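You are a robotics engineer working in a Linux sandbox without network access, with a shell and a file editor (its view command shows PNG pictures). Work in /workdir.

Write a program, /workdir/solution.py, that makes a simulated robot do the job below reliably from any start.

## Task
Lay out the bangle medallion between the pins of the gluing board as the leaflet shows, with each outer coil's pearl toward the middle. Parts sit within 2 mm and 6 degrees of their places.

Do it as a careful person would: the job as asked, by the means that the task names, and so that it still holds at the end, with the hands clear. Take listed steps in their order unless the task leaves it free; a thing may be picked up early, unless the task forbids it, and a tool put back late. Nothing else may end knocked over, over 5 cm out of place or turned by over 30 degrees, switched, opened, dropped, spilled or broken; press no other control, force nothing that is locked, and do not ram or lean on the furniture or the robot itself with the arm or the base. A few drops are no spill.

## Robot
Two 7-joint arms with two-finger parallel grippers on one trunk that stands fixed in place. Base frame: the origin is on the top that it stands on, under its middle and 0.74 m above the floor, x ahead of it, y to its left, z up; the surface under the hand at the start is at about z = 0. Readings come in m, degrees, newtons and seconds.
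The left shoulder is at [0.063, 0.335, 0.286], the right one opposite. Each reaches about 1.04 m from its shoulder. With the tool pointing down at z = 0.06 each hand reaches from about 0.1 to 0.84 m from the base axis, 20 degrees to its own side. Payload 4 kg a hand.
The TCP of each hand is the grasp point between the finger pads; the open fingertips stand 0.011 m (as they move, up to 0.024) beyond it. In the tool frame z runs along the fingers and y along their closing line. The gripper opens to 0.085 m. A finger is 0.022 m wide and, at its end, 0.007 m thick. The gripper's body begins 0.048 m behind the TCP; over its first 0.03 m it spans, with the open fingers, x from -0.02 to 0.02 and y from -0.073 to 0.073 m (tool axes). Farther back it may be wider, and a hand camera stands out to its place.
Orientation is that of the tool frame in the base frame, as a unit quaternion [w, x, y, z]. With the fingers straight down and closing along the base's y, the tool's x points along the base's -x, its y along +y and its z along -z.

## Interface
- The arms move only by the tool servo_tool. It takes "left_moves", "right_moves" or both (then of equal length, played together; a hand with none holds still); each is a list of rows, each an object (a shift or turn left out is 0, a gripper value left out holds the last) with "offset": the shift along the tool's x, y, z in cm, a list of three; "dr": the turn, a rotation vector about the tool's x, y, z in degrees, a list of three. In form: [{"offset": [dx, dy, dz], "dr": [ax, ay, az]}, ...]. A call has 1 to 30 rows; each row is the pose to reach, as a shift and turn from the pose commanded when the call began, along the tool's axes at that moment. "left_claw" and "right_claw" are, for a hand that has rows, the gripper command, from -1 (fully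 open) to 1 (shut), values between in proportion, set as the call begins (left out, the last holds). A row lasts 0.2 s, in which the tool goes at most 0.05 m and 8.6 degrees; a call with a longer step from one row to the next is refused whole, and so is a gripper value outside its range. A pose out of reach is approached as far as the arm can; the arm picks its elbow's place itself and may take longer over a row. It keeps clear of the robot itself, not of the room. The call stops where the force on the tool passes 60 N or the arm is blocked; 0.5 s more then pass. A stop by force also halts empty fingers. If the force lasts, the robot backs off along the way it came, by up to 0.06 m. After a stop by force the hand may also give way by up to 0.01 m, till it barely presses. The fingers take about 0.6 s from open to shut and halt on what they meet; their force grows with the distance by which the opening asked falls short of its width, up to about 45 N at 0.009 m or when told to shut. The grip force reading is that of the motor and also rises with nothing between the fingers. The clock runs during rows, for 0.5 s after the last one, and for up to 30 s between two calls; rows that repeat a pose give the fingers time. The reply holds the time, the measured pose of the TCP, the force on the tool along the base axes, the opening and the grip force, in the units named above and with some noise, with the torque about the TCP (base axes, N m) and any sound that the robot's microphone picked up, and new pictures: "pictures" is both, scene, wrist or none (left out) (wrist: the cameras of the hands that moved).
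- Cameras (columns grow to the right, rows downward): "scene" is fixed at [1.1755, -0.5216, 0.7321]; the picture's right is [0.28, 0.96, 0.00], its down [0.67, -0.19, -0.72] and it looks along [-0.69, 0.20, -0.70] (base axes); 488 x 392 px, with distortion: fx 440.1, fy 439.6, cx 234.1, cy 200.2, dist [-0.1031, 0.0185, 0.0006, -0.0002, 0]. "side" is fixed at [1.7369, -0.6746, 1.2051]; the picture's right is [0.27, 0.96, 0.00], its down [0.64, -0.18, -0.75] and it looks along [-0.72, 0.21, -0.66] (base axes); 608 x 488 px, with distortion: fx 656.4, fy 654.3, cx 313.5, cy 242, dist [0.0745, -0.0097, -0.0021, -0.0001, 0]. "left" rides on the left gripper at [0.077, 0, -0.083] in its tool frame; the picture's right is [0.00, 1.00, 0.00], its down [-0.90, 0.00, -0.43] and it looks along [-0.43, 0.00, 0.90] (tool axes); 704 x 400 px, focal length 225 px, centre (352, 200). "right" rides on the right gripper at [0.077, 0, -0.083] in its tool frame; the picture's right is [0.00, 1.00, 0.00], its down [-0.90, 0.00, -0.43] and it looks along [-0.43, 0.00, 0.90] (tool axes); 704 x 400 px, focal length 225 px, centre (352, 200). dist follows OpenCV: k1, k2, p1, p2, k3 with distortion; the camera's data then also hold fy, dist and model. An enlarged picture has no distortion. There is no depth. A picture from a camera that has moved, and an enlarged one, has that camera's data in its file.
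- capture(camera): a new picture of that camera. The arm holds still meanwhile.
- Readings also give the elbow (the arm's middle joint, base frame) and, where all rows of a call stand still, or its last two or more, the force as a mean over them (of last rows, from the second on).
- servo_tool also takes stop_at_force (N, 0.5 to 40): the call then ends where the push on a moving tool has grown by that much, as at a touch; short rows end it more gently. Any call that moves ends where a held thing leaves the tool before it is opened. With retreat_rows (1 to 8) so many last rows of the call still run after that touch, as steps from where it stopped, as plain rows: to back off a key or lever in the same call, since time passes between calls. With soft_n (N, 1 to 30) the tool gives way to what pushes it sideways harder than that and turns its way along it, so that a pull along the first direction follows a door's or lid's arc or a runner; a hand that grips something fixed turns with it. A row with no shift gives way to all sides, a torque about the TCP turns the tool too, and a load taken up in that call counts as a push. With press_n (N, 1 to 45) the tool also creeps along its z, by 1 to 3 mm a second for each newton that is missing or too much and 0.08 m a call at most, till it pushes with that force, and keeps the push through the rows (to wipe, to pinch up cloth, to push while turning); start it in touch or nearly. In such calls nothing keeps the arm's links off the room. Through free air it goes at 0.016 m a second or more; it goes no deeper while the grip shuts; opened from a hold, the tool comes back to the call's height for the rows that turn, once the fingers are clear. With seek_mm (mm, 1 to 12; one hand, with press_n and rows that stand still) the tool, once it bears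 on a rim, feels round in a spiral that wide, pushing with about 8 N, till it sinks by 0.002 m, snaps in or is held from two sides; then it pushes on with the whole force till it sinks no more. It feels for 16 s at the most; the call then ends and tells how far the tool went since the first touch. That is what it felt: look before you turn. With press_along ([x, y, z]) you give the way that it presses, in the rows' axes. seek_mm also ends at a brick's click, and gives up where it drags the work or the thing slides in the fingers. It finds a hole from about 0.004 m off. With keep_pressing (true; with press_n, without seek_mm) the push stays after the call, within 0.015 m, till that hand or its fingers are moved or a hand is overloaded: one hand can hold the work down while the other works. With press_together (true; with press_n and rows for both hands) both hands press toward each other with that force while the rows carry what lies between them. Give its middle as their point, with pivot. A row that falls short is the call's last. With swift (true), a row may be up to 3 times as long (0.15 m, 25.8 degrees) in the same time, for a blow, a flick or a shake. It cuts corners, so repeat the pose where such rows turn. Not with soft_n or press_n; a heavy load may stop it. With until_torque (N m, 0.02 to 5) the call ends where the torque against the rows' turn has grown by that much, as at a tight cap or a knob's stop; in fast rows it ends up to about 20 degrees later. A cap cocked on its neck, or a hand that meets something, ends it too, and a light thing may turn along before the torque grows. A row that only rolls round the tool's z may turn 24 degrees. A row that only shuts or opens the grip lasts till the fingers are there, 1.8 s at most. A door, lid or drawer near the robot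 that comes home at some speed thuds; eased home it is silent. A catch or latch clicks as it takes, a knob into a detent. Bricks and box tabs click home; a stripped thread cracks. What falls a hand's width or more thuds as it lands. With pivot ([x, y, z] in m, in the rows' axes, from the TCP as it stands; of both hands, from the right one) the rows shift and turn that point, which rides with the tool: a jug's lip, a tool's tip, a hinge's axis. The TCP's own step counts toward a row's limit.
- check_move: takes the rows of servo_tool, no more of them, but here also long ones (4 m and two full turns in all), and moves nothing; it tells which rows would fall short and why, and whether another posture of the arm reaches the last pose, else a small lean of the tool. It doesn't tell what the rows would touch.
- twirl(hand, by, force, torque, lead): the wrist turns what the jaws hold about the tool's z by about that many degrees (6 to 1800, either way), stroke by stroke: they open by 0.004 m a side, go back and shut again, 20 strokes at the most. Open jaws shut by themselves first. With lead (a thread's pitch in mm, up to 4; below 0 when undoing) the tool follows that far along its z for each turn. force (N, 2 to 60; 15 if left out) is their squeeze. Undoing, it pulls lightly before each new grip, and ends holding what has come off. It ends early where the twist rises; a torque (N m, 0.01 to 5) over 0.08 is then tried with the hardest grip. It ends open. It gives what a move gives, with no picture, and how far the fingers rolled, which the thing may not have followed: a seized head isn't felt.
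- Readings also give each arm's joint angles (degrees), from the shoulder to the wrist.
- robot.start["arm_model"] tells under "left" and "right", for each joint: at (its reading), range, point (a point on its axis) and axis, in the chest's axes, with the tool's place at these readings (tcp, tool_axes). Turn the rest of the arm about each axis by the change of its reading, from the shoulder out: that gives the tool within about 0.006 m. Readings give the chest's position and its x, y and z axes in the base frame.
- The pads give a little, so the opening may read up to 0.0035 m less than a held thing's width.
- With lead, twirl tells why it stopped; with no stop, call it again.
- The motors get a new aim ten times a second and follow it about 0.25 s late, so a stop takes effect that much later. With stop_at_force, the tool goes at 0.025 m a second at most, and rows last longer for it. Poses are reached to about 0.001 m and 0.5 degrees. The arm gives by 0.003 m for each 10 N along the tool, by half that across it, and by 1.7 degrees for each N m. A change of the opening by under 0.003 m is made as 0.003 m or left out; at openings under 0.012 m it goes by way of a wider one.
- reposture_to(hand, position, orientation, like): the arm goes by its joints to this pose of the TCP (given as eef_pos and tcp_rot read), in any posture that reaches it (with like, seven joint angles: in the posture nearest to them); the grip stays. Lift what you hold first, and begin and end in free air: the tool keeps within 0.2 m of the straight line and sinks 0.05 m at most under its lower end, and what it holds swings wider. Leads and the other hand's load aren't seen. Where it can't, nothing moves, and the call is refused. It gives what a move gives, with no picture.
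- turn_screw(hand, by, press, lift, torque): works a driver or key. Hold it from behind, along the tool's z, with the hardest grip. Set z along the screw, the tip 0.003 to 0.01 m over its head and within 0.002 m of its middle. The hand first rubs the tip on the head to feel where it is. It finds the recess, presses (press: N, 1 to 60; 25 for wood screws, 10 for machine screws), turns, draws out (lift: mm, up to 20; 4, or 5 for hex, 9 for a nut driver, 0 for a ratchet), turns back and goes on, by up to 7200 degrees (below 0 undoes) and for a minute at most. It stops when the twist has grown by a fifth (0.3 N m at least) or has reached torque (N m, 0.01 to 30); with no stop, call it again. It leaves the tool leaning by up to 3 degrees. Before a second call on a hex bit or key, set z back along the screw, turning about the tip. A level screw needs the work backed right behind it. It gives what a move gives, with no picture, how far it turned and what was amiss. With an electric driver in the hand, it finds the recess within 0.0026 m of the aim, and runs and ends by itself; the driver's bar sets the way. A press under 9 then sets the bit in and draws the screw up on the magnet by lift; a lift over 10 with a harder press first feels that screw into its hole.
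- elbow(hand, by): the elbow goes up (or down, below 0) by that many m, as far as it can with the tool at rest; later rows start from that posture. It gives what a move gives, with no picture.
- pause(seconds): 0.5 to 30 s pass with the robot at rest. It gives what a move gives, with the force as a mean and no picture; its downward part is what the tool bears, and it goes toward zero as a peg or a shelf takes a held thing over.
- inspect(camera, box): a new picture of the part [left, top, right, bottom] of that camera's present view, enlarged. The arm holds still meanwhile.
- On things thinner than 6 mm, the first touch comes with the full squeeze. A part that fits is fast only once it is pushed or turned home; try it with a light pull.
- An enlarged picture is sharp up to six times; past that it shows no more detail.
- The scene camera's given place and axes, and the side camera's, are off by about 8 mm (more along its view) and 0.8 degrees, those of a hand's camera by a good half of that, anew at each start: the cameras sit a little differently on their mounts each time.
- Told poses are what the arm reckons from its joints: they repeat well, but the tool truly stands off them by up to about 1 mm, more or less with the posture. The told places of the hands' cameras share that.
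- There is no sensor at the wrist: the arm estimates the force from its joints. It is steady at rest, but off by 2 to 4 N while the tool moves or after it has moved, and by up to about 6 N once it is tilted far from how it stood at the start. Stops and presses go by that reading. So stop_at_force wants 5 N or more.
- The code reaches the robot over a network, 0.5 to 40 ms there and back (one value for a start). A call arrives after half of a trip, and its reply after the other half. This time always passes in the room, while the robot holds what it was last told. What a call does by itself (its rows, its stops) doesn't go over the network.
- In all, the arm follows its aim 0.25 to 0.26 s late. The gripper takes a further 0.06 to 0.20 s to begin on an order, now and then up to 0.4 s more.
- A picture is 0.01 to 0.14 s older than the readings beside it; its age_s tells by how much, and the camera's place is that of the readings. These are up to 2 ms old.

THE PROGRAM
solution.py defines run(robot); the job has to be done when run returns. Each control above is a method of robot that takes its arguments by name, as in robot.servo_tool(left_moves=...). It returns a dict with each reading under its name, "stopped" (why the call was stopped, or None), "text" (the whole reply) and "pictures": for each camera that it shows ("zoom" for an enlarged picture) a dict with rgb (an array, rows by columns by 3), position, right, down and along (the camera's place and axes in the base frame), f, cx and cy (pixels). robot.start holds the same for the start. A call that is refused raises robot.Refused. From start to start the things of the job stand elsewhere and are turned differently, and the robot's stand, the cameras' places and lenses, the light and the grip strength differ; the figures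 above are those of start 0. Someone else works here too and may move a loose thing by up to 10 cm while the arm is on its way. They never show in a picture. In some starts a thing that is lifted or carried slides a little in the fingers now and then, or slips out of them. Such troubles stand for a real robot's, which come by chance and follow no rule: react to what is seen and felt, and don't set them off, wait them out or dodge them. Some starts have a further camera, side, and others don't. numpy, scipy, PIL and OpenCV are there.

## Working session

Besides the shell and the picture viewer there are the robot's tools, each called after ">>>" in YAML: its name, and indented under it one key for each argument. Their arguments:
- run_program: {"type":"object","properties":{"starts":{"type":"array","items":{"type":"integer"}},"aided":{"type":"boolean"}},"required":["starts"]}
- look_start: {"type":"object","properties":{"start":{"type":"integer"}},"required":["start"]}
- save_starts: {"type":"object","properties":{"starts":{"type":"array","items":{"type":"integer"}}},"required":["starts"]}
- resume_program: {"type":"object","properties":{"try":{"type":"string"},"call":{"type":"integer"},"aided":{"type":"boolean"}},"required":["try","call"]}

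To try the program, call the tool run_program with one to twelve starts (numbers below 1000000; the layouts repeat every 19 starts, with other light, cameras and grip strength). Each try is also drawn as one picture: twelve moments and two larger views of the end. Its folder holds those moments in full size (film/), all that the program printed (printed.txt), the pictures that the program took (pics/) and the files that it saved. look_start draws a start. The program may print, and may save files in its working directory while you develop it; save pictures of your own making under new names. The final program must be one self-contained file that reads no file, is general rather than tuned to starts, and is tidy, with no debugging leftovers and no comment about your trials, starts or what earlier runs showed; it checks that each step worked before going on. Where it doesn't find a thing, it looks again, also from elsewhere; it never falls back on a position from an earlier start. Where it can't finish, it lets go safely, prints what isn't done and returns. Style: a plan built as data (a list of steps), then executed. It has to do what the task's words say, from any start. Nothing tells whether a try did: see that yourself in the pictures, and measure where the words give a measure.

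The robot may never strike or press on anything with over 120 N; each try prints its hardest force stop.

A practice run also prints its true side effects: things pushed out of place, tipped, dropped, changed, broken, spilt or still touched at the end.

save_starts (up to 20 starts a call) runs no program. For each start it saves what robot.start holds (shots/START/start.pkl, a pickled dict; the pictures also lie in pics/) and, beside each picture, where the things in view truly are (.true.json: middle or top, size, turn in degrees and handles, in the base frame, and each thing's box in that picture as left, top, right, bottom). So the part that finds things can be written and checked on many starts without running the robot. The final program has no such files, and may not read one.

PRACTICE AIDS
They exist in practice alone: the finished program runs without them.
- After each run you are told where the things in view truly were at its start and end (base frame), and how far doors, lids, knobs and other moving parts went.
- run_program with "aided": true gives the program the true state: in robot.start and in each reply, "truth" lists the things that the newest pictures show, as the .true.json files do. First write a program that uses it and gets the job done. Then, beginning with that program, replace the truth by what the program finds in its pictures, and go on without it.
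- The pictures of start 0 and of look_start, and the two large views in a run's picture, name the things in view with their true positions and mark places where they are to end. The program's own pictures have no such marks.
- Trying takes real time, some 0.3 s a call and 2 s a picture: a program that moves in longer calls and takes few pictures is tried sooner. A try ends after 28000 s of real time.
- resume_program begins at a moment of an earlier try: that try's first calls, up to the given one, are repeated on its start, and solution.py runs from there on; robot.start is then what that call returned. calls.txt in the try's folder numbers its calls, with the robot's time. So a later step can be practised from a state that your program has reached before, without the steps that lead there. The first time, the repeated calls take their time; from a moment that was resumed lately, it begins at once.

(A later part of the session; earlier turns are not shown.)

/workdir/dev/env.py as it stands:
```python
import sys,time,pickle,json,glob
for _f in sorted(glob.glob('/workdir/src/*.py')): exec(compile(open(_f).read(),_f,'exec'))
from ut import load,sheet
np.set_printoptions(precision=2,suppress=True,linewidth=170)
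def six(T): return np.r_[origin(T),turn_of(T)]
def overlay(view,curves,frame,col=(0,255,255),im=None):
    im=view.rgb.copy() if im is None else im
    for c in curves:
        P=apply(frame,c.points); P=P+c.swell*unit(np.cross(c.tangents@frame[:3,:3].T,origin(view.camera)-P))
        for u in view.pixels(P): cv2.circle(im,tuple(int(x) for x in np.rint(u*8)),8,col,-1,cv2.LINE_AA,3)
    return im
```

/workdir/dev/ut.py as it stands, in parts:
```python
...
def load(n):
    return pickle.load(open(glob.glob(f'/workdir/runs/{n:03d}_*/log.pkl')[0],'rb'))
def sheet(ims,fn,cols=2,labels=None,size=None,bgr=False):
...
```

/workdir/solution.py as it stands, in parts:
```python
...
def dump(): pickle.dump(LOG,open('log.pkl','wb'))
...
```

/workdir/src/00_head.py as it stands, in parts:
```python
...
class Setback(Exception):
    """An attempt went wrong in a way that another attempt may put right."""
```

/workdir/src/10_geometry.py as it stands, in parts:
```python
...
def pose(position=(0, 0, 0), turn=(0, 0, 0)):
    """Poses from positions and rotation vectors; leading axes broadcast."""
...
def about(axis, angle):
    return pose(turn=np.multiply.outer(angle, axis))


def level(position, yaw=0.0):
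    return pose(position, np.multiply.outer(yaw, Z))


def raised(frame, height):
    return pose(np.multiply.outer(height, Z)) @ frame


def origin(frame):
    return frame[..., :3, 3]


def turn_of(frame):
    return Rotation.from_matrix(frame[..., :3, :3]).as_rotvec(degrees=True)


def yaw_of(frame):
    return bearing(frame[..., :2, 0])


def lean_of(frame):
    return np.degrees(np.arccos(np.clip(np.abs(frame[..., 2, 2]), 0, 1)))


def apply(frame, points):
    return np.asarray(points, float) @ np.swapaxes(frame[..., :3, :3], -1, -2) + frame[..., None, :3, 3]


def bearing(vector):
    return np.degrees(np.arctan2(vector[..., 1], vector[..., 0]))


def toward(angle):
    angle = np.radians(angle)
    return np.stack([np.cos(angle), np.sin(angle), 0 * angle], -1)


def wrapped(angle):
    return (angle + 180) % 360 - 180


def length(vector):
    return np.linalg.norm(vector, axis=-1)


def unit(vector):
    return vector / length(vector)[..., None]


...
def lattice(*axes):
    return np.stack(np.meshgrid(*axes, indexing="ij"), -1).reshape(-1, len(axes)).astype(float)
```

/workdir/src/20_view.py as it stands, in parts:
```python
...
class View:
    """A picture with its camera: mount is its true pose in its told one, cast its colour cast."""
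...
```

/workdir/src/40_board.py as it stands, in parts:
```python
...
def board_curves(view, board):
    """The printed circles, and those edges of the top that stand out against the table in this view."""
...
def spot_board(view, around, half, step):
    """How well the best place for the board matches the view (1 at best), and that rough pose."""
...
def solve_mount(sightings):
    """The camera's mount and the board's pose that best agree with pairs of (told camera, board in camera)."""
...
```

```bash
cd /workdir/src; cat > 50_arm.py <<'E'
# ---------------------------------------------------------------- the arm

WIDEST = 85.0
PAD_HALF = 11.0
LENS = np.array([77.0, 0, -83])      # the camera's place in the tool frame
WRIST = np.array([0, 0, -309.5])
WRIST_RANGE = (258.0, 722.0)         # from the shoulder
TWIST_RANGE = (30.0, 322.0)          # heading less the arm's bearing; the last joint's stops lie outside it
PICTURE = np.array([704, 400])


def tool_pose(position, heading, tilt=0.0):
    """Fingers down and the camera looking toward the heading; a tilt above 0 swings the fingers that way."""
    return level(position, heading) @ about(Y, 180 - np.asarray(tilt, float))


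def heading_of(tool):
    return bearing(tool[..., :2, 1]) - 90


def fingertip(opening):
    """How far the fingertips stand beyond the TCP; they swing on links 57 mm long."""
    return np.sqrt(57.15 ** 2 - (opening / 2 - 5.3) ** 2) - 32.4


class Arm:
    def __init__(self, robot, side):
        self.robot, self.side, self.reply = robot, side, robot.start
        shoulder = np.array(robot.start["arm_model"][side]["point"][1])
        self.shoulder = 1000 * (shoulder + robot.start["chest position"])
        self.mount, self.cast = np.eye(4), 0.0

    def reading(self, name):
        return np.array(self.reply[f"{self.side}_{name}"], float)

    @property
    def tool(self):
        turn = Rotation.from_quat(np.roll(self.reading("tcp_rot"), -1)).as_rotvec(degrees=True)
        return pose(1000 * self.reading("eef_pos"), turn)

    @property
    def opening(self):
        return 1000 * float(self.reading("opening"))

    def wrist_of(self, tool):
        return origin(tool @ pose(WRIST)) - self.shoulder

    def twist_of(self, tool):
        return (heading_of(tool) - bearing(self.wrist_of(tool))) % 360

    def reaches(self, tool):
        wrist, twist = self.wrist_of(tool), self.twist_of(tool)
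        return ((length(wrist) > WRIST_RANGE[0]) & (length(wrist) < WRIST_RANGE[1]) & (length(wrist[..., :2]) > 200)
                & (twist > TWIST_RANGE[0]) & (twist < TWIST_RANGE[1]))

    def path(self, start, goal, via=(), pace=40.0):
        """Poses from start to goal, turning the way round that the last joint allows."""
        corners = np.array([origin(start), *via, origin(goal)])
        run = np.append(0, np.cumsum(length(np.diff(corners, axis=0)) + 1e-6))
        swing = self.twist_of(goal) - self.twist_of(start) + wrapped(
            bearing(self.wrist_of(goal)) - bearing(self.wrist_of(start)))
        leans = [about(Z, -heading_of(end)) @ pose(-origin(end)) @ end for end in (start, goal)]
        bend = turn_of(inverse(leans[0]) @ leans[1])
        count = int(max(run[-1] / pace, np.hypot(swing, length(bend)) / 7.5)) + 1
        share = np.arange(1, count + 1) / count
        positions = np.column_stack([np.interp(share * run[-1], run, axis) for axis in corners.T])
        return level(positions, heading_of(start) + share * swing) @ leans[0] @ pose(turn=np.outer(share, bend))

    def rows(self, poses):
        steps = inverse(self.tool) @ poses
        return {f"{self.side}_moves": [{"offset": (offset / 10).tolist(), "dr": turn.tolist()}
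                                       for offset, turn in zip(origin(steps), turn_of(steps))]}

    def allows(self, poses):
        return "fall short" not in self.robot.check_move(**self.rows(poses))["text"]

    def follow(self, poses, opening=None, **options):
        """Run through the poses; False if something stopped the arm."""
        if opening is not None:
            options[f"{self.side}_claw"] = float(np.clip(1 - 2 * opening / WIDEST, -1, 1))
        for first in range(0, len(poses), 20):
            self.reply = self.robot.servo_tool(**self.rows(poses[first:first + 20]), **options)
            if self.reply["stopped"] or length(origin(self.tool) - origin(poses[:first + 20][-1])) > 6:
                return False
        return True

    def move(self, goal, via=(), pace=40.0, **options):
        if not self.follow(self.path(self.tool, goal, via, pace), **options):
            raise Setback(f"the arm stopped short ({self.reply['stopped'] or 'out of reach'})")

    def lift(self, height):
        if origin(self.tool)[2] < height - 2:
            self.move(raised(self.tool, height - origin(self.tool)[2]), pace=15)

    def settle(self, goal):
        """Work off the small error that a move leaves, as long as nothing pushes back."""
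        for _ in range(5):
            error = origin(self.tool) - origin(goal)
            if (length(error[:2]) < 0.35 and abs(error[2]) < 0.6) or length(self.reading("wrist_force")) > 7:
                return
            self.move(goal)

    def set_opening(self, opening):
        self.follow(np.array([self.tool] * 4), opening)

    def look(self, centre=None, radius=0.0):
        """A picture, enlarged to show a ball about the centre if one is given."""
        if centre is None:
            return View(self.robot.capture(camera=self.side)["pictures"][self.side], self.mount, self.cast)
        camera = self.tool @ pose(LENS) @ about(Y, -25.5) @ about(Z, 90) @ self.mount
        seen = origin(inverse(camera) @ pose(centre))
        scale = 224.6 / max(seen[2], 20)
        half = PICTURE / 2 / np.clip(PICTURE[1] / 2 / (scale * radius), 1, 6)
        middle = np.clip(PICTURE / 2 + scale * seen[:2], half, PICTURE - half)
        box = [int(round(edge)) for edge in (*(middle - half), *(middle + half))]
        return View(self.robot.inspect(camera=self.side, box=box)["pictures"]["zoom"], self.mount, self.cast)

    def viewpoint(self, target, distance, heading, tilt=0.0, ahead=0.0):
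        """The tool pose whose camera has the target at that distance, that many degrees ahead of the fingers' way."""
        sight = distance * np.array([-np.sin(np.radians(ahead)), 0, np.cos(np.radians(ahead))])
        return tool_pose(target, heading, tilt) @ pose(-LENS - sight)


E
cat > ../dev/hook.py <<'E'


# ---- development hooks (not part of the final program)
import pickle as _pickle, time as _time, sys as _sys
_LOG=[]
_look=Arm.look
def _logged(self,centre=None,radius=0.0):
    v=_look(self,centre,radius); f=_sys._getframe(1)
    _LOG.append(dict(tag=f.f_code.co_name,told=v.told,focal=v.focal,middle=v.middle,mount=v.mount,cast=self.cast,png=cv2.imencode('.png',v.rgb)[1],tool=self.tool,opening=self.opening,centre=centre,side=self.side,time=self.reply['time'],q=self.reading('joint angles'),note=dict(_NOTE)))
    return v
_NOTE={}
Arm.look=_logged
_run=run
def run(robot):
    np.set_printoptions(precision=2,suppress=True,linewidth=170)
    t=_time.time()
    try: _run(robot)
    finally:
        _pickle.dump(_LOG,open('views.pkl','wb')); print('real %.0f s, %d pictures'%(_time.time()-t,len(_LOG)))
E
cat > ../dev/exp1.py <<'E'
def run(robot):
    views=[View(p) for p in robot.start['pictures'].values()]
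    score,board=max((spot_board(v,(400,0),900,2.0) for v in views),key=lambda s:s[0])
    side='left' if board[1,3]>0 else 'right'
    other=Arm(robot,'right' if side=='left' else 'left'); arm=Arm(robot,side)
    other.lift(330)
    out=unit((origin(other.tool)-other.shoulder)*[1,1,0])
    other.move(pose(other.shoulder*[1,1,0]+290*out+[0,0,330]-origin(other.tool))@other.tool)
    arm.lift(330)
    az=bearing(origin(board)-arm.shoulder)
    arm.move(tool_pose([*origin(board)[:2],330],az+90))
    arm.move(arm.viewpoint(origin(board),330,az+90,0,12))
    score,board=spot_board(arm.look(),origin(board),250,1.0); print(score,origin(board))
    S=[]
    for twist,tilt in ((90,0),(135,-25),(180,0),(225,20),(270,0)):
        arm.move(arm.viewpoint(origin(board),200,az+twist,tilt,10))
        v=arm.look(origin(board),85)
        f=max((fit([v],board_curves(v,board),board@pose(s),(10,8,1.5,5),(5,3,2,1.2,0.8)) for s in lattice([-7,0,7],[-7,0,7],[0])),key=lambda f:f.count)
        S.append((v.told,inverse(v.camera)@f.frame)); arm.mount,board=solve_mount(S)
        print(twist,tilt,'%.2f'%f.share,f.count,origin(arm.mount),turn_of(arm.mount),origin(board),yaw_of(board),arm.reading('joint angles').round())
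    for t,c in S: e=inverse(board)@t@arm.mount@c; print('  ',origin(e),turn_of(e))
    c=origin(board)+[0,0,-18]
    for tw in (270,90):
        for sh,tilt in ((-50,15),(50,15)):
            arm.move(arm.viewpoint(c+toward(az)*sh,400,az+tw,0,0)@pose(LENS)@about(Y,-tilt)@pose(-LENS)); arm.look()
            print(arm.reading('joint angles').round(),arm.twist_of(arm.tool))
        arm.move(arm.viewpoint(c,400,az+tw,0,0))
        for s in (-200,200): arm.look(c+toward(az)*s+toward(az+tw)*120,200)
E
cat > ../dev/build.sh <<'E'
#!/bin/bash
# build.sh final | dev [extra.py]
cd /workdir
if [ "$1" = final ]; then cat src/*.py > solution.py; else cat src/*.py $2 dev/hook.py > solution.py; fi
python -m py_compile solution.py && wc -l solution.py
E
chmod +x ../dev/build.sh; cd ..; dev/build.sh dev dev/exp1.py; python - <<'E'
import sys; sys.path.insert(0,'/workdir/dev')
from env import *
p=pickle.load(open('/workdir/shots/0/start.pkl','rb'))
class R: start=p
a=Arm(R,'right'); print(a.shoulder); print(a.tool@pose(LENS)@about(Y,-25.5)@about(Z,90)); print(View(p['pictures']['right']).told); print(heading_of(a.tool),a.twist_of(a.tool))
print(tool_pose([0,0,0],0,20)); print(fingertip(85),fingertip(30),fingertip(0))
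P=a.path(a.tool,tool_pose([497,-450,200],-100,-20)); print(len(P),heading_of(P),a.twist_of(P)); print(P[-1]-tool_pose([497,-450,200],-100,-20))
E
```

```text
509 solution.py
[  58.1 -335.2  285.9]
[[  -0.      0.9     0.43  312.1 ]
 [   1.      0.      0.   -573.65]
 [  -0.      0.43   -0.9   387.8 ]
 [   0.      0.      0.      1.  ]]
[[  -0.      0.9     0.43  311.3 ]
 [   1.      0.     -0.   -573.4 ]
 [  -0.      0.43   -0.9   387.4 ]
 [   0.      0.      0.      1.  ]]
0.11459152082899493 35.86619869108015
[[-0.94  0.    0.34  0.  ]
 [ 0.    1.    0.    0.  ]
 [-0.34  0.   -0.94  0.  ]
 [ 0.    0.    0.    1.  ]]
10.985279761688759 23.920799887785684 24.503712532663457
35 [   7.54   14.97   22.39   29.82   37.24   44.67   52.09   59.52   66.94   74.37   81.79   89.22 -263.36 -255.93 -248.51 -241.08 -233.66 -226.23 -218.8  -211.38 -203.95
 -196.53 -189.1  -181.68 -174.25 -166.83 -159.4  -151.98 -144.55 -137.13 -129.7  -122.28 -114.85 -107.43 -100.  ] [ 42.35  48.76  55.12  61.44  67.74  74.04  80.34  86.67  93.04  99.46 105.96 112.56 119.26 126.09 133.06 140.19 147.48 154.94 162.57 170.37 178.33 186.42 194.61 202.87
 211.15 219.42 227.62 235.73 243.69 251.48 259.09 266.5  273.71 280.71 287.51]
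[[-0. -0.  0.  0.]
 [-0.  0.  0.  0.]
 [ 0. -0.  0.  0.]
 [ 0.  0.  0.  0.]]
```

```bash
cd /workdir/dev; python - <<'E'
from env import *
for s in range(19):
    class R: start=pickle.load(open(f'/workdir/shots/{s}/start.pkl','rb'))
    print(s,[(sd,int(heading_of(a.tool)),int(a.twist_of(a.tool)),int(a.reading('joint angles')[6]),int(lean_of(a.tool))) for sd in ('left','right') for a in [Arm(R,sd)]])
E
```

```text
0 [('left', 0, 47, 123, 0), ('right', 0, 35, -137, 0)]
1 [('left', 0, 50, 130, 0), ('right', 0, 37, -132, 0)]
2 [('left', 0, 40, 140, 0), ('right', 0, 34, -137, 0)]
3 [('left', 0, 49, 131, 0), ('right', 0, 39, -135, 0)]
4 [('left', 0, 51, 130, 0), ('right', 0, 36, -137, 0)]
5 [('left', 0, 342, -153, 0), ('right', 0, 311, 132, 0)]
6 [('left', 0, 53, 129, 0), ('right', 0, 41, -133, 0)]
7 [('left', 0, 42, 140, 0), ('right', 0, 35, -133, 0)]
8 [('left', 0, 336, -145, 0), ('right', 0, 307, 129, 0)]
9 [('left', 0, 39, 132, 0), ('right', 0, 34, -136, 0)]
10 [('left', 0, 48, 135, 0), ('right', 0, 34, -137, 0)]
11 [('left', 0, 38, 140, 0), ('right', 0, 27, -145, 0)]
12 [('left', 0, 34, 139, 0), ('right', 0, 31, -137, 0)]
13 [('left', 0, 49, 127, 0), ('right', 0, 21, -140, 0)]
14 [('left', 0, 39, 141, 0), ('right', 0, 30, -134, 0)]
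15 [('left', 0, 51, 130, 0), ('right', 0, 34, -136, 0)]
16 [('left', 0, 49, 122, 0), ('right', 0, 20, -142, 0)]
17 [('left', 0, 48, 127, 0), ('right', 0, 18, -142, 0)]
18 [('left', 0, 335, -142, 0), ('right', 0, 310, 131, 0)]
```

>>> run_program:
  starts: [0,3,5,6,9,10]

```text
start 0: the program ran to its end; ended at 35 s after 31 calls; force stops 0; side effects: none; picture: runs/010_start0/film.png
truly, at the start (base frame, m): pink centre piece middle [0.549, -0.249, 0.006], turned -138.0 degrees; pearl coil middle [0.688, -0.446, 0.005], turned -61.0 degrees; pearl coil middle [0.734, -0.522, 0.005], turned 164.0 degrees; pearl coil middle [0.627, -0.505, 0.005], turned -112.0 degrees; pearl coil middle [0.675, -0.569, 0.005], turned -42.0 degrees; pearl coil middle [0.57, -0.546, 0.005], turned 76.0 degrees; pearl coil middle [0.6, -0.595, 0.005], turned -76.0 degrees; pearl coil middle [0.532, -0.61, 0.005], turned 139.0 degrees; pearl coil middle [0.667, -0.643, 0.005], turned 58.0 degrees; thin bangle middle [0.416, -0.162, 0.018], turned 138.0 degrees; thin bangle middle [0.35, -0.234, 0.018], turned 138.0 degrees; thin bangle middle [0.284, -0.306, 0.018], turned 138.0 degrees; loose pearl middle [0.464, -0.319, 0.017], turned 162.0 degrees; hanging ring middle [0.372, -0.367, 0.004], turned 129.0 degrees; tight pompom middle [0.156, -0.417, 0.017], turned -93.0 degrees; medallion leaflet middle [0.32, -0.633, 0.133], turned 134.0 degrees
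truly, at the end (base frame, m): pink centre piece middle [0.549, -0.249, 0.006], turned -138.0 degrees; pearl coil middle [0.688, -0.446, 0.005], turned -61.0 degrees; pearl coil middle [0.734, -0.522, 0.005], turned 164.0 degrees; pearl coil middle [0.627, -0.505, 0.005], turned -112.0 degrees; pearl coil middle [0.675, -0.569, 0.005], turned -42.0 degrees; pearl coil middle [0.57, -0.546, 0.005], turned 76.0 degrees; pearl coil middle [0.6, -0.595, 0.005], turned -76.0 degrees; pearl coil middle [0.532, -0.61, 0.005], turned 139.0 degrees; pearl coil middle [0.667, -0.643, 0.005], turned 58.0 degrees; thin bangle middle [0.416, -0.162, 0.018], turned 138.0 degrees; thin bangle middle [0.35, -0.234, 0.018], turned 138.0 degrees; thin bangle middle [0.284, -0.306, 0.018], turned 138.0 degrees; loose pearl middle [0.464, -0.319, 0.017], turned 162.0 degrees; hanging ring middle [0.372, -0.367, 0.004], turned 129.0 degrees; tight pompom middle [0.156, -0.417, 0.017], turned -93.0 degrees; gluing board middle [0.496, -0.451, 0.016], turned 135.0 degrees
0.8204461047848082 [ 497.85 -448.34   18.  ]
90 0 0.81 381 [ 0.    1.47 -3.27] [-0.02  0.03  0.01] [ 498.2  -444.53   17.95] -134.9378633083672 [ -7.  31.   4. 100.  -2.  50. -93.]
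135 -25 0.81 428 [ 1.04 -3.89 -5.82] [ 0.09 -0.12  0.09] [ 495.91 -450.46   17.93] -135.05228423230247 [  26.   27.   19.  126.   39.   24. -106.]
180 0 0.83 438 [ 0.51 -4.34 -5.7 ] [-0.03 -0.06  0.17] [ 496.17 -450.43   17.79] -135.13786495451842 [-43.  32. -39. 108.  27.  50. -25.]
225 20 0.73 362 [ 0.71 -4.53 -6.15] [-0.07 -0.04  0.15] [ 495.97 -450.68   18.11] -135.13002957245925 [-30.  48. -43.  83.  38.  83.  10.]
270 0 0.86 411 [ 0.69 -4.82 -6.13] [-0.1  -0.02  0.11] [ 496.03 -450.84   17.99] -135.11222093689946 [-57.  46. -61.  98.  45.  64.  56.]
   [ 0.07 -0.18 -0.13] [-0.03  0.08  0.06]
   [-0.02 -0.13  0.14] [-0.32 -0.13  0.06]
   [-0.36  0.32  0.18] [0.19 0.12 0.  ]
   [ 0.12 -0.19 -0.13] [ 0.09  0.04 -0.05]
   [ 0.17  0.21 -0.05] [-0.14  0.06 -0.08]
[-63.  26. -69.  86.  38.  90.  68.] 271.8139942903379
[-46.  38. -61.  66.  47.  99.  69.] 271.02349515714513
[-36.  15. -29.  87.  -8.  78. -96.] 86.99632520456159
[ -29.   30.  -28.   66.   -2.   84. -100.] 87.72416389537331
real 29 s, 14 pictures

start 3: the program ran to its end; ended at 33 s after 30 calls; force stops 0; side effects: none; picture: runs/010_start3/film.png
truly, at the start (base frame, m): pink centre piece middle [0.46, -0.265, 0.006], turned 142.0 degrees; pearl coil middle [0.683, -0.399, 0.005], turned -58.0 degrees; pearl coil middle [0.717, -0.478, 0.005], turned -163.0 degrees; pearl coil middle [0.608, -0.501, 0.005], turned -153.0 degrees; pearl coil middle [0.652, -0.467, 0.005], turned -60.0 degrees; pearl coil middle [0.571, -0.574, 0.005], turned 91.0 degrees; pearl coil middle [0.683, -0.597, 0.005], turned -111.0 degrees; pearl coil middle [0.528, -0.621, 0.005], turned 153.0 degrees; pearl coil middle [0.658, -0.653, 0.005], turned 32.0 degrees; thin bangle middle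 [0.384, -0.176, 0.018], turned 135.0 degrees; thin bangle middle [0.315, -0.245, 0.018], turned 135.0 degrees; thin bangle middle [0.246, -0.315, 0.018], turned 135.0 degrees; loose pearl middle [0.414, -0.347, 0.017], turned 132.0 degrees; hanging ring middle [0.341, -0.418, 0.004], turned 139.0 degrees; tight pompom middle [0.581, -0.293, 0.017], turned -172.0 degrees; medallion leaflet middle [0.291, -0.598, 0.133], turned 133.0 degrees
truly, at the end (base frame, m): pink centre piece middle [0.46, -0.265, 0.006], turned 142.0 degrees; pearl coil middle [0.683, -0.399, 0.005], turned -58.0 degrees; pearl coil middle [0.717, -0.478, 0.005], turned -163.0 degrees; pearl coil middle [0.608, -0.501, 0.005], turned -153.0 degrees; pearl coil middle [0.652, -0.467, 0.005], turned -60.0 degrees; pearl coil middle [0.571, -0.574, 0.005], turned 91.0 degrees; pearl coil middle [0.683, -0.597, 0.005], turned -111.0 degrees; pearl coil middle [0.528, -0.621, 0.005], turned 153.0 degrees; pearl coil middle [0.658, -0.653, 0.005], turned 32.0 degrees; thin bangle middle [0.384, -0.176, 0.018], turned 135.0 degrees; thin bangle middle [0.315, -0.245, 0.018], turned 135.0 degrees; thin bangle middle [0.246, -0.315, 0.018], turned 135.0 degrees; loose pearl middle [0.414, -0.347, 0.017], turned 132.0 degrees; hanging ring middle [0.341, -0.418, 0.004], turned 139.0 degrees; tight pompom middle [0.581, -0.293, 0.017], turned -172.0 degrees; gluing board middle [0.497, -0.451, 0.016], turned 135.0 degrees
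0.7466157335416714 [ 494.39 -461.03   18.  ]
90 0 0.81 376 [ 0.01 -2.53  6.42] [0.08 0.01 0.  ] [ 496.05 -456.58   18.09] -134.94183285899854 [-16.  31.  -6. 100.   4.  49. -95.]
135 -25 0.81 427 [0.52 2.65 8.93] [ 0.15 -0.06  0.03] [ 497.   -451.12   18.08] -134.99433878042385 [  16.   26.    8.  127.   50.   27. -114.]
180 0 0.83 434 [-0.23  2.16  9.12] [ 0.12 -0.03  0.07] [ 497.66 -451.41   17.78] -135.04246675299828 [-49.  36. -48. 107.  33.  52. -29.]
225 20 0.72 355 [0.02 2.45 9.13] [ 0.13 -0.02  0.01] [ 497.34 -451.27   17.78] -134.98382644697418 [-33.  51. -50.  82.  44.  86.   8.]
270 0 0.86 408 [0.05 2.17 9.19] [ 0.12 -0.03  0.07] [ 497.42 -451.5    17.58] -135.0331274846025 [-59.  51. -68.  98.  51.  68.  53.]
   [ 0.04 -0.15  0.04] [ 0.02 -0.03  0.02]
   [-0.22 -0.11  0.25] [-0.33 -0.02  0.01]
   [0.19 0.36 0.06] [ 0.03  0.04 -0.05]
   [-0.26 -0.34 -0.27] [ 0.01 -0.02  0.02]
   [ 0.25  0.25 -0.17] [-0.11  0.01 -0.  ]
[-65.  31. -77.  86.  44.  94.  65.] 273.8757898914217
[-48.  42. -68.  65.  52. 102.  69.] 273.19966072297586
[-40.  16. -36.  87.  -6.  78. -96.] 89.45233557804666
[ -32.   31.  -34.   66.    2.   84. -101.] 89.75680704042311
real 30 s, 14 pictures

start 5: the program ran to its end; ended at 39 s after 31 calls; force stops 0; side effects: none; picture: runs/010_start5/film.png
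truly, at the start (base frame, m): pink centre piece middle [0.302, 0.409, 0.006], turned -66.0 degrees; pearl coil middle [0.508, 0.624, 0.005], turned 48.0 degrees; pearl coil middle [0.589, 0.661, 0.005], turned -70.0 degrees; pearl coil middle [0.536, 0.574, 0.005], turned -34.0 degrees; pearl coil middle [0.621, 0.613, 0.005], turned 44.0 degrees; pearl coil middle [0.605, 0.52, 0.005], turned 162.0 degrees; pearl coil middle [0.744, 0.447, 0.005], turned -34.0 degrees; pearl coil middle [0.663, 0.323, 0.005], turned -156.0 degrees; pearl coil middle [0.709, 0.505, 0.005], turned 130.0 degrees; thin bangle middle [0.287, 0.283, 0.018], turned -132.0 degrees; thin bangle middle [0.359, 0.217, 0.018], turned -132.0 degrees; thin bangle middle [0.431, 0.151, 0.018], turned -132.0 degrees; loose pearl middle [0.432, 0.317, 0.017], turned -129.0 degrees; hanging ring middle [0.439, 0.595, 0.004], turned -53.0 degrees; tight pompom middle [0.537, 0.211, 0.017], turned -80.0 degrees; bangle rest middle [0.359, 0.217, 0.008], turned -132.0 degrees
truly, at the end (base frame, m): pink centre piece middle [0.302, 0.409, 0.006], turned -66.0 degrees; pearl coil middle [0.508, 0.624, 0.005], turned 48.0 degrees; pearl coil middle [0.589, 0.661, 0.005], turned -70.0 degrees; pearl coil middle [0.536, 0.574, 0.005], turned -34.0 degrees; pearl coil middle [0.621, 0.613, 0.005], turned 44.0 degrees; pearl coil middle [0.605, 0.52, 0.005], turned 162.0 degrees; pearl coil middle [0.744, 0.447, 0.005], turned -34.0 degrees; pearl coil middle [0.663, 0.323, 0.005], turned -156.0 degrees; pearl coil middle [0.709, 0.505, 0.005], turned 130.0 degrees; thin bangle middle [0.287, 0.283, 0.018], turned -132.0 degrees; thin bangle middle [0.359, 0.217, 0.018], turned -132.0 degrees; thin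 bangle middle [0.431, 0.151, 0.018], turned -132.0 degrees; hanging ring middle [0.439, 0.595, 0.004], turned -53.0 degrees; tight pompom middle [0.537, 0.211, 0.017], turned -80.0 degrees; gluing board middle [0.522, 0.426, 0.016], turned -135.0 degrees; pearl stand middle [0.432, 0.317, 0.007], turned -129.0 degrees
0.7912717081858096 [527.06 425.55  18.  ]
90 0 0.83 398 [-0.    0.61 -1.29] [-0.14  0.03  0.02] [524.91 428.79  17.98] -44.75639946323111 [-18.  34.  -1.  95.   0.  51.  96.]
135 -25 0.82 361 [ 4.43 -1.97 -2.34] [-0.27 -0.1   0.09] [521.33 425.76  17.94] -44.89857129201702 [-47.  29. -13. 121. -39.  28. 105.]
180 0 0.80 403 [ 4.34 -2.16 -2.3 ] [-0.29 -0.11  0.06] [521.52 425.74  17.87] -44.873120294482185 [ 16.  32.  41. 106. -27.  52.  27.]
225 20 0.70 359 [ 4.37 -2.24 -2.45] [-0.32 -0.12  0.17] [521.47 425.65  17.96] -44.97839491981443 [  4.  48.  45.  80. -39.  86. -10.]
270 0 0.83 401 [ 4.44 -2.46 -2.38] [-0.34 -0.13  0.17] [521.54 425.53  17.85] -44.988204221203816 [ 31.  46.  63.  98. -44.  66. -56.]
   [-0.09 -0.08 -0.08] [0.15 0.09 0.02]
   [-0.08  0.04  0.11] [-0.12 -0.09 -0.01]
   [ 0.11  0.14 -0.02] [-0.02 -0.05  0.  ]
   [-0.1   0.   -0.08] [0.1  0.09 0.01]
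   [ 0.17 -0.1   0.04] [ 0.1   0.05 -0.02]
[ 36.  24.  69.  86. -36.  91. -67.] 271.5318202876684
[ 19.  38.  62.  64. -47. 101. -69.] 271.3509017938344
[ 9. 16. 31. 85.  6. 78. 99.] 87.63844665944958
[  2.  31.  29.  63.   0.  86. 102.] 88.17711902750659
real 33 s, 14 pictures

start 6: the program ran to its end; ended at 35 s after 30 calls; force stops 0; side effects: none; picture: runs/010_start6/film.png
truly, at the start (base frame, m): pink centre piece middle [0.438, -0.384, 0.006], turned 126.0 degrees; pearl coil middle [0.708, -0.509, 0.005], turned -61.0 degrees; pearl coil middle [0.798, -0.505, 0.005], turned -178.0 degrees; pearl coil middle [0.661, -0.56, 0.005], turned -130.0 degrees; pearl coil middle [0.723, -0.575, 0.005], turned -53.0 degrees; pearl coil middle [0.607, -0.605, 0.005], turned 103.0 degrees; pearl coil middle [0.652, -0.654, 0.005], turned -117.0 degrees; pearl coil middle [0.449, -0.65, 0.005], turned 157.0 degrees; pearl coil middle [0.668, -0.713, 0.005], turned 32.0 degrees; thin bangle middle [0.404, -0.232, 0.018], turned 141.0 degrees; thin bangle middle [0.342, -0.308, 0.018], turned 141.0 degrees; thin bangle middle [0.28, -0.384, 0.018], turned 141.0 degrees; hanging ring middle [0.309, -0.479, 0.004], turned -16.0 degrees; tight pompom middle [0.518, -0.689, 0.017], turned 109.0 degrees; medallion leaflet middle [0.248, -0.657, 0.133], turned 139.0 degrees; gluing board middle [0.532, -0.486, 0.016], turned 135.0 degrees
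truly, at the end (base frame, m): pink centre piece middle [0.438, -0.384, 0.006], turned 126.0 degrees; pearl coil middle [0.708, -0.509, 0.005], turned -61.0 degrees; pearl coil middle [0.798, -0.505, 0.005], turned -178.0 degrees; pearl coil middle [0.661, -0.56, 0.005], turned -130.0 degrees; pearl coil middle [0.723, -0.575, 0.005], turned -53.0 degrees; pearl coil middle [0.607, -0.605, 0.005], turned 103.0 degrees; pearl coil middle [0.652, -0.654, 0.005], turned -117.0 degrees; pearl coil middle [0.449, -0.65, 0.005], turned 157.0 degrees; pearl coil middle [0.668, -0.713, 0.005], turned 32.0 degrees; thin bangle middle [0.404, -0.232, 0.018], turned 141.0 degrees; thin bangle middle [0.342, -0.308, 0.018], turned 141.0 degrees; thin bangle middle [0.28, -0.384, 0.018], turned 141.0 degrees; loose pearl middle [0.64, -0.358, 0.017], turned 114.0 degrees; hanging ring middle [0.309, -0.479, 0.004], turned -16.0 degrees; tight pompom middle [0.518, -0.689, 0.017], turned 109.0 degrees; gluing board middle [0.532, -0.486, 0.016], turned 135.0 degrees
0.876066011915274 [ 535.66 -488.15   18.  ]
90 0 0.68 317 [-0.01  1.35 -2.99] [-0.11  0.49  0.21] [ 532.47 -484.17   17.95] -134.85599928562016 [-18.  36.  -7.  90.   5.  54. -99.]
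135 -25 0.70 367 [-0.32  0.4  -3.56] [-0.03  0.47  0.2 ] [ 532.41 -485.62   17.95] -134.84422048006135 [   8.   30.    4.  118.   45.   31. -108.]
180 0 0.67 352 [-1.16 -0.16 -3.47] [-0.16  0.53  0.35] [ 532.88 -485.68   17.67] -134.97431138189927 [-48.  40. -47.  99.  35.  57. -31.]
225 20 0.60 296 [-1.24 -0.23 -3.36] [-0.22  0.55  0.34] [ 532.87 -485.53   17.48] -134.96665141194245 [-33.  55. -49.  71.  45.  90.  10.]
270 0 0.73 341 [-1.22 -0.42 -3.35] [-0.24  0.56  0.33] [ 532.87 -485.65   17.33] -134.96797034464734 [-58.  54. -66.  89.  52.  72.  54.]
   [ 0.02 -0.    0.26] [0.08 0.1  0.04]
   [-0.12 -0.12  0.15] [-0.38  0.01 -0.  ]
   [ 0.14  0.04 -0.03] [0.21 0.16 0.03]
   [-0.21  0.   -0.21] [ 0.1   0.08 -0.02]
   [ 0.16  0.07 -0.32] [-0.16  0.02 -0.04]
[-59.  35. -72.  78.  46.  97.  64.] 270.72193450432724
[-44.  46. -64.  54.  55. 105.  70.] 270.4383346295356
[ -38.   23.  -34.   78.   -2.   80. -101.] 87.35588863648778
[ -31.   37.  -31.   55.    3.   89. -103.] 87.67577613469163
real 29 s, 14 pictures

start 9: the program ran to its end; ended at 36 s after 31 calls; force stops 0; side effects: none; picture: runs/010_start9/film.png
truly, at the start (base frame, m): pink centre piece middle [0.471, -0.237, 0.006], turned 37.0 degrees; pearl coil middle [0.711, -0.434, 0.005], turned -64.0 degrees; pearl coil middle [0.686, -0.504, 0.005], turned 141.0 degrees; pearl coil middle [0.619, -0.512, 0.005], turned -134.0 degrees; pearl coil middle [0.653, -0.556, 0.005], turned -34.0 degrees; pearl coil middle [0.565, -0.556, 0.005], turned 80.0 degrees; pearl coil middle [0.623, -0.604, 0.005], turned -85.0 degrees; pearl coil middle [0.488, -0.629, 0.005], turned 146.0 degrees; pearl coil middle [0.589, -0.697, 0.005], turned 4.0 degrees; thin bangle middle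 [0.391, -0.175, 0.018], turned 136.0 degrees; thin bangle middle [0.323, -0.246, 0.018], turned 136.0 degrees; thin bangle middle [0.255, -0.316, 0.018], turned 136.0 degrees; loose pearl middle [0.39, -0.29, 0.017], turned 123.0 degrees; hanging ring middle [0.179, -0.383, 0.004], turned -114.0 degrees; tight pompom middle [0.364, -0.393, 0.017], turned 126.0 degrees; medallion leaflet middle [0.278, -0.674, 0.133], turned 128.0 degrees
truly, at the end (base frame, m): pink centre piece middle [0.471, -0.237, 0.006], turned 37.0 degrees; pearl coil middle [0.711, -0.434, 0.005], turned -64.0 degrees; pearl coil middle [0.686, -0.504, 0.005], turned 141.0 degrees; pearl coil middle [0.619, -0.512, 0.005], turned -134.0 degrees; pearl coil middle [0.653, -0.556, 0.005], turned -34.0 degrees; pearl coil middle [0.565, -0.556, 0.005], turned 80.0 degrees; pearl coil middle [0.623, -0.604, 0.005], turned -85.0 degrees; pearl coil middle [0.488, -0.629, 0.005], turned 146.0 degrees; pearl coil middle [0.589, -0.697, 0.005], turned 4.0 degrees; thin bangle middle [0.391, -0.175, 0.018], turned 136.0 degrees; thin bangle middle [0.323, -0.246, 0.018], turned 136.0 degrees; thin bangle middle [0.255, -0.316, 0.018], turned 136.0 degrees; loose pearl middle [0.39, -0.29, 0.017], turned 123.0 degrees; hanging ring middle [0.179, -0.383, 0.004], turned -114.0 degrees; tight pompom middle [0.364, -0.393, 0.017], turned 126.0 degrees; gluing board middle [0.497, -0.451, 0.016], turned 135.0 degrees
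0.7663805512336415 [ 500.66 -462.15   18.  ]
90 0 0.64 288 [ 0.   -3.14  9.39] [0.25 0.13 0.06] [ 500.89 -459.42   18.11] -134.9646725207053 [ -8.  32.   5.  99.  -4.  50. -92.]
135 -25 0.66 344 [ 6.38  2.62 11.86] [0.32 0.22 0.05] [ 496.47 -451.68   18.05] -134.8124404161849 [  24.   28.   19.  125.   37.   24. -103.]
180 0 0.64 334 [ 5.32  2.12 12.35] [0.2  0.3  0.21] [ 497.18 -451.61   17.73] -134.99775625850955 [-43.  32. -39. 107.  27.  50. -27.]
225 20 0.47 231 [ 5.59  2.49 12.24] [0.25 0.33 0.08] [ 496.86 -451.54   17.78] -134.89646953147715 [-30.  48. -42.  82.  37.  82.  10.]
270 0 0.64 305 [ 5.76  2.51 12.37] [0.27 0.35 0.08] [ 496.69 -451.68   17.58] -134.90740799158314 [-56.  46. -60.  99.  45.  62.  55.]
   [-0.04 -0.23  0.29] [-0.14 -0.06  0.02]
   [-0.2  -0.07 -0.4 ] [-0.48 -0.07  0.16]
   [0.04 0.47 0.63] [ 0.02  0.15 -0.06]
   [-0.05  0.03 -0.3 ] [ 0.07 -0.03 -0.06]
   [ 0.27 -0.2  -0.3 ] [-0.08 -0.05 -0.07]
[-62.  25. -67.  86.  37.  90.  67.] 270.2650671904918
[-46.  38. -60.  66.  46.  99.  68.] 270.06976203375064
[-34.  15. -28.  86.  -8.  78. -98.] 85.53172969257952
[ -29.   30.  -27.   66.   -2.   84. -101.] 86.76129678681721
real 31 s, 14 pictures

start 10: the program ran to its end; ended at 33 s after 30 calls; force stops 0; side effects: none; picture: runs/010_start10/film.png
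truly, at the start (base frame, m): pink centre piece middle [0.558, -0.229, 0.006], turned -35.0 degrees; pearl coil middle [0.692, -0.42, 0.005], turned -40.0 degrees; pearl coil middle [0.729, -0.579, 0.005], turned -172.0 degrees; pearl coil middle [0.659, -0.467, 0.005], turned -168.0 degrees; pearl coil middle [0.623, -0.519, 0.005], turned -18.0 degrees; pearl coil middle [0.556, -0.554, 0.005], turned 67.0 degrees; pearl coil middle [0.609, -0.603, 0.005], turned -81.0 degrees; pearl coil middle [0.527, -0.612, 0.005], turned 138.0 degrees; pearl coil middle [0.563, -0.663, 0.005], turned -21.0 degrees; thin bangle middle [0.419, -0.197, 0.018], turned 136.0 degrees; thin bangle middle [0.351, -0.268, 0.018], turned 136.0 degrees; thin bangle middle [0.283, -0.338, 0.018], turned 136.0 degrees; hanging ring middle [0.233, -0.26, 0.004], turned 72.0 degrees; tight pompom middle [0.332, -0.439, 0.017], turned 86.0 degrees; medallion leaflet middle [0.244, -0.645, 0.133], turned 121.0 degrees; gluing board middle [0.497, -0.451, 0.016], turned 135.0 degrees
truly, at the end (base frame, m): pink centre piece middle [0.558, -0.229, 0.006], turned -35.0 degrees; pearl coil middle [0.692, -0.42, 0.005], turned -40.0 degrees; pearl coil middle [0.729, -0.579, 0.005], turned -172.0 degrees; pearl coil middle [0.659, -0.467, 0.005], turned -168.0 degrees; pearl coil middle [0.623, -0.519, 0.005], turned -18.0 degrees; pearl coil middle [0.556, -0.554, 0.005], turned 67.0 degrees; pearl coil middle [0.609, -0.603, 0.005], turned -81.0 degrees; pearl coil middle [0.527, -0.612, 0.005], turned 138.0 degrees; pearl coil middle [0.563, -0.663, 0.005], turned -21.0 degrees; thin bangle middle [0.419, -0.197, 0.018], turned 136.0 degrees; thin bangle middle [0.351, -0.268, 0.018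], turned 136.0 degrees; thin bangle middle [0.283, -0.338, 0.018], turned 136.0 degrees; loose pearl middle [0.45, -0.282, 0.017], turned 114.0 degrees; hanging ring middle [0.233, -0.26, 0.004], turned 72.0 degrees; tight pompom middle [0.332, -0.439, 0.017], turned 86.0 degrees; gluing board middle [0.497, -0.451, 0.016], turned 135.0 degrees
0.7832550194421076 [ 495.55 -459.06   18.  ]
90 0 0.76 359 [ 0.   -1.03  2.26] [-0.21  0.06  0.03] [ 495.67 -455.01   18.04] -135.2039308116148 [ -7.  31.   6. 100.  -4.  49. -91.]
135 -25 0.75 398 [1.76 1.99 3.7 ] [-0.21  0.17 -0.01] [ 494.58 -451.21   18.03] -135.08591111029853 [  26.   27.   20.  126.   37.   23. -103.]
180 0 0.77 400 [1.66 2.   3.75] [-0.25  0.18  0.01] [ 494.63 -451.04   17.98] -135.11620447659345 [-42.  32. -38. 108.  25.  49. -24.]
225 20 0.67 327 [1.38 1.93 3.92] [-0.24  0.17  0.15] [ 494.82 -451.02   17.87] -135.2668500765153 [-30.  48. -41.  83.  37.  82.  10.]
270 0 0.78 369 [1.34 1.9  4.  ] [-0.21  0.18  0.21] [ 494.84 -451.13   17.78] -135.3133933301506 [-56.  46. -60.  99.  45.  63.  56.]
   [ 0.1   0.   -0.06] [-0.08 -0.13  0.  ]
   [ 0.09 -0.01 -0.03] [-0.13  0.02  0.04]
   [-0.12 -0.16 -0.1 ] [ 0.19 -0.02  0.01]
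   [-0.2   0.09  0.13] [-0.1   0.01 -0.03]
   [0.13 0.08 0.01] [-0.1  -0.12 -0.03]
[-64.  25. -68.  86.  37.  89.  68.] 271.9385291804148
[-46.  38. -60.  66.  47.  98.  69.] 270.3616797328873
[-36.  15. -29.  87.  -8.  78. -97.] 86.79725172972242
[ -29.   29.  -28.   67.   -2.   84. -100.] 87.79896769605759
real 26 s, 14 pictures
```

```bash
cd /workdir; ls runs/010_start0 runs/010_start0/pics | head -50; cat >> dev/env.py <<'E'
def views(run):
    d=glob.glob(f'/workdir/runs/{run}*')[0] if not run.startswith('/') else run
    out=[]
    for e in pickle.load(open(d+'/views.pkl','rb')):
        t=e['told']; v=View(dict(rgb=cv2.imdecode(e['png'],1),position=origin(t)/1000,right=t[:3,0],down=t[:3,1],along=t[:3,2],f=e['focal'][0],cx=e['middle'][0],cy=e['middle'][1]),e['mount'],e['cast'])
        v.e=e; v.tag=e['tag']; out.append(v)
    return out
E
cd dev; python - <<'E'
from env import *
V=views('010_start0')
sheet([v.rgb for v in V[6:14]],'a.png',2,list(range(6,14)))
E
```

```text
runs/010_start0:
calls.txt
film
film.png
pics
printed.txt
solution.py
views.pkl

runs/010_start0/pics:
000_left.json
000_left.png
000_right.json
000_right.png
000_scene.json
000_scene.png
000_side.json
000_side.png
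007_right.json
007_right.png
010_zoom.json
010_zoom.png
012_zoom.json
012_zoom.png
014_zoom.json
014_zoom.png
017_zoom.json
017_zoom.png
019_zoom.json
019_zoom.png
021_right.json
021_right.png
024_right.json
024_right.png
026_zoom.json
026_zoom.png
027_zoom.json
027_zoom.png
031_right.json
031_right.png
033_right.json
033_right.png
035_zoom.json
035_zoom.png
036_zoom.json
036_zoom.png
```

View /workdir/dev/a.png

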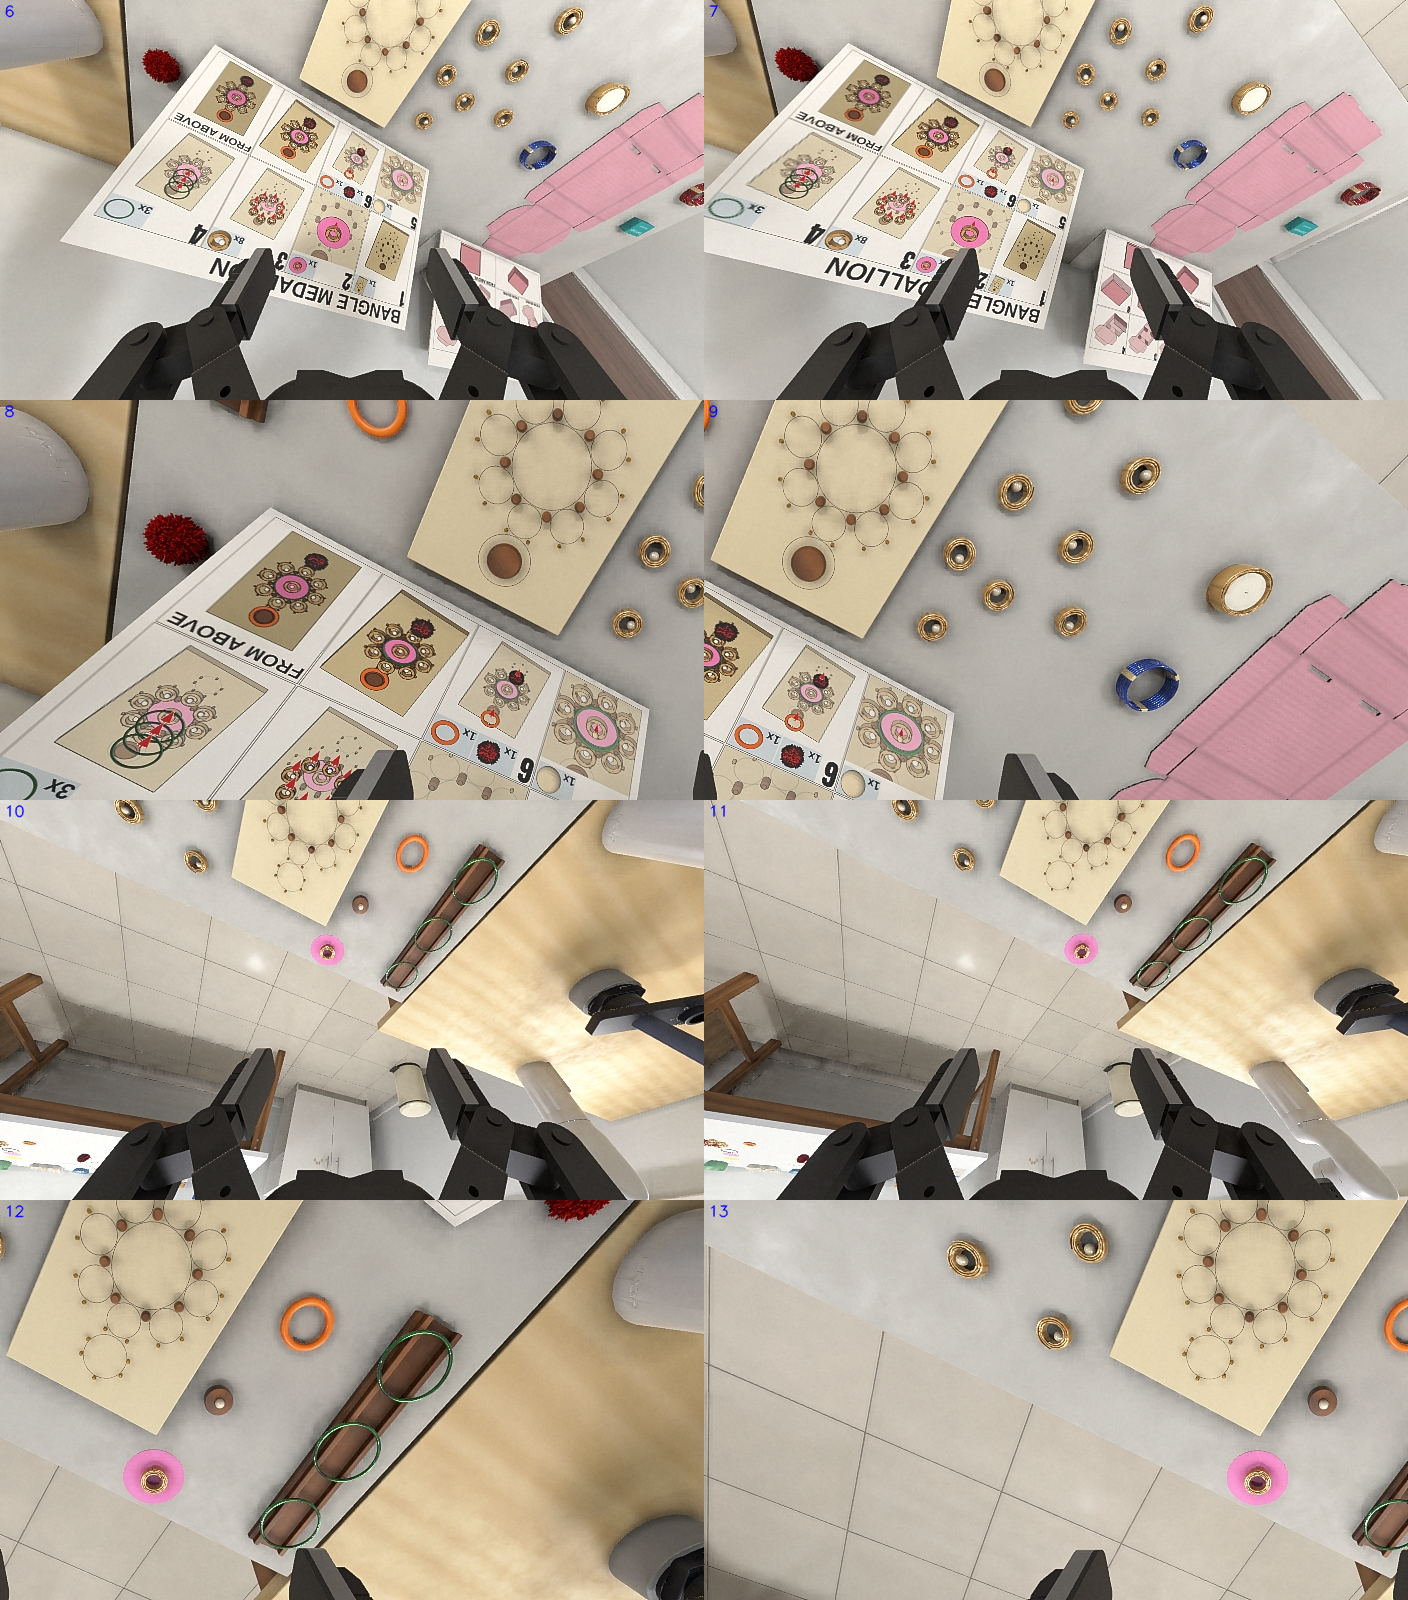

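```bash
cd /workdir/dev; cat > t3.py <<'E'
from env import *
def stereo(first,second):
    sift=cv2.SIFT_create(contrastThreshold=0.02)
    (k1,d1),(k2,d2)=(sift.detectAndCompute(cv2.cvtColor(v.rgb,cv2.COLOR_RGB2GRAY),None) for v in (first,second))
    pairs=[a for a,b in cv2.BFMatcher().knnMatch(d1,d2,2) if a.distance<0.8*b.distance]
    def rays(v,px): return unit(np.c_[(np.array(px)-v.middle)/v.focal,np.ones(len(px))]@v.camera[:3,:3].T)
    a=rays(first,[k1[m.queryIdx].pt for m in pairs]); b=rays(second,[k2[m.trainIdx].pt for m in pairs])
    base=origin(second.camera)-origin(first.camera); n=np.cross(a,b)
    dist=(np.cross(base,b)*n).sum(1)/(n*n).sum(1)
    ok=(np.abs((unit(np.cross(base,a))*b).sum(1))<0.005)&(dist>100)&(dist<800)
    return (origin(first.camera)+dist[:,None]*a)[ok]
T={0:(320,-633,134),3:(291,-598,133),6:(248,-657,139),9:(278,-674,128),10:(244,-645,121)}
for s in T:
    V=views(f'010_start{s}/'); P=stereo(V[6],V[7]); F=level([*T[s][:2],0],T[s][2]-90)
    Q=apply(inverse(F),P); m=(Q[:,2]>15)&(np.abs(Q[:,1])<260)&(np.abs(Q[:,0])<120)
    q=Q[m]; A=np.c_[np.ones(len(q)),q[:,2],q[:,1]]; w=np.ones(len(q),bool)
    for tol in (30,10,5,3): c=np.linalg.lstsq(A[w],q[w,0],rcond=None)[0]; w=np.abs(A@c-q[:,0])<tol
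    print(s,len(P),m.sum(),w.sum(),c,'lean',np.degrees(np.arctan(-1/c[1])),'y',np.sort(q[w,1])[[0,1,2,-3,-2,-1]],'z',q[w,2].min(),q[w,2].max(),'other tall',((Q[:,2]>30)&~m).sum())
    o=Q[(Q[:,2]>30)&~m]; print(o[length(o[:,:2]-[300,0])<450].round()[:8].tolist())
E
python t3.py
```

```text
Traceback (most recent call last):
  File "/workdir/dev/t3.py", line 14, in <module>
    V=views(f'010_start{s}/'); P=stereo(V[6],V[7]); F=level([*T[s][:2],0],T[s][2]-90)
  File "/workdir/dev/env.py", line 15, in views
    for e in pickle.load(open(d+'/views.pkl','rb')):
                         ~~~~^^^^^^^^^^^^^^^^^^^^^
FileNotFoundError: [Errno 2] No such file or directory: '/workdir/runs/010_start0/film/views.pkl'
```

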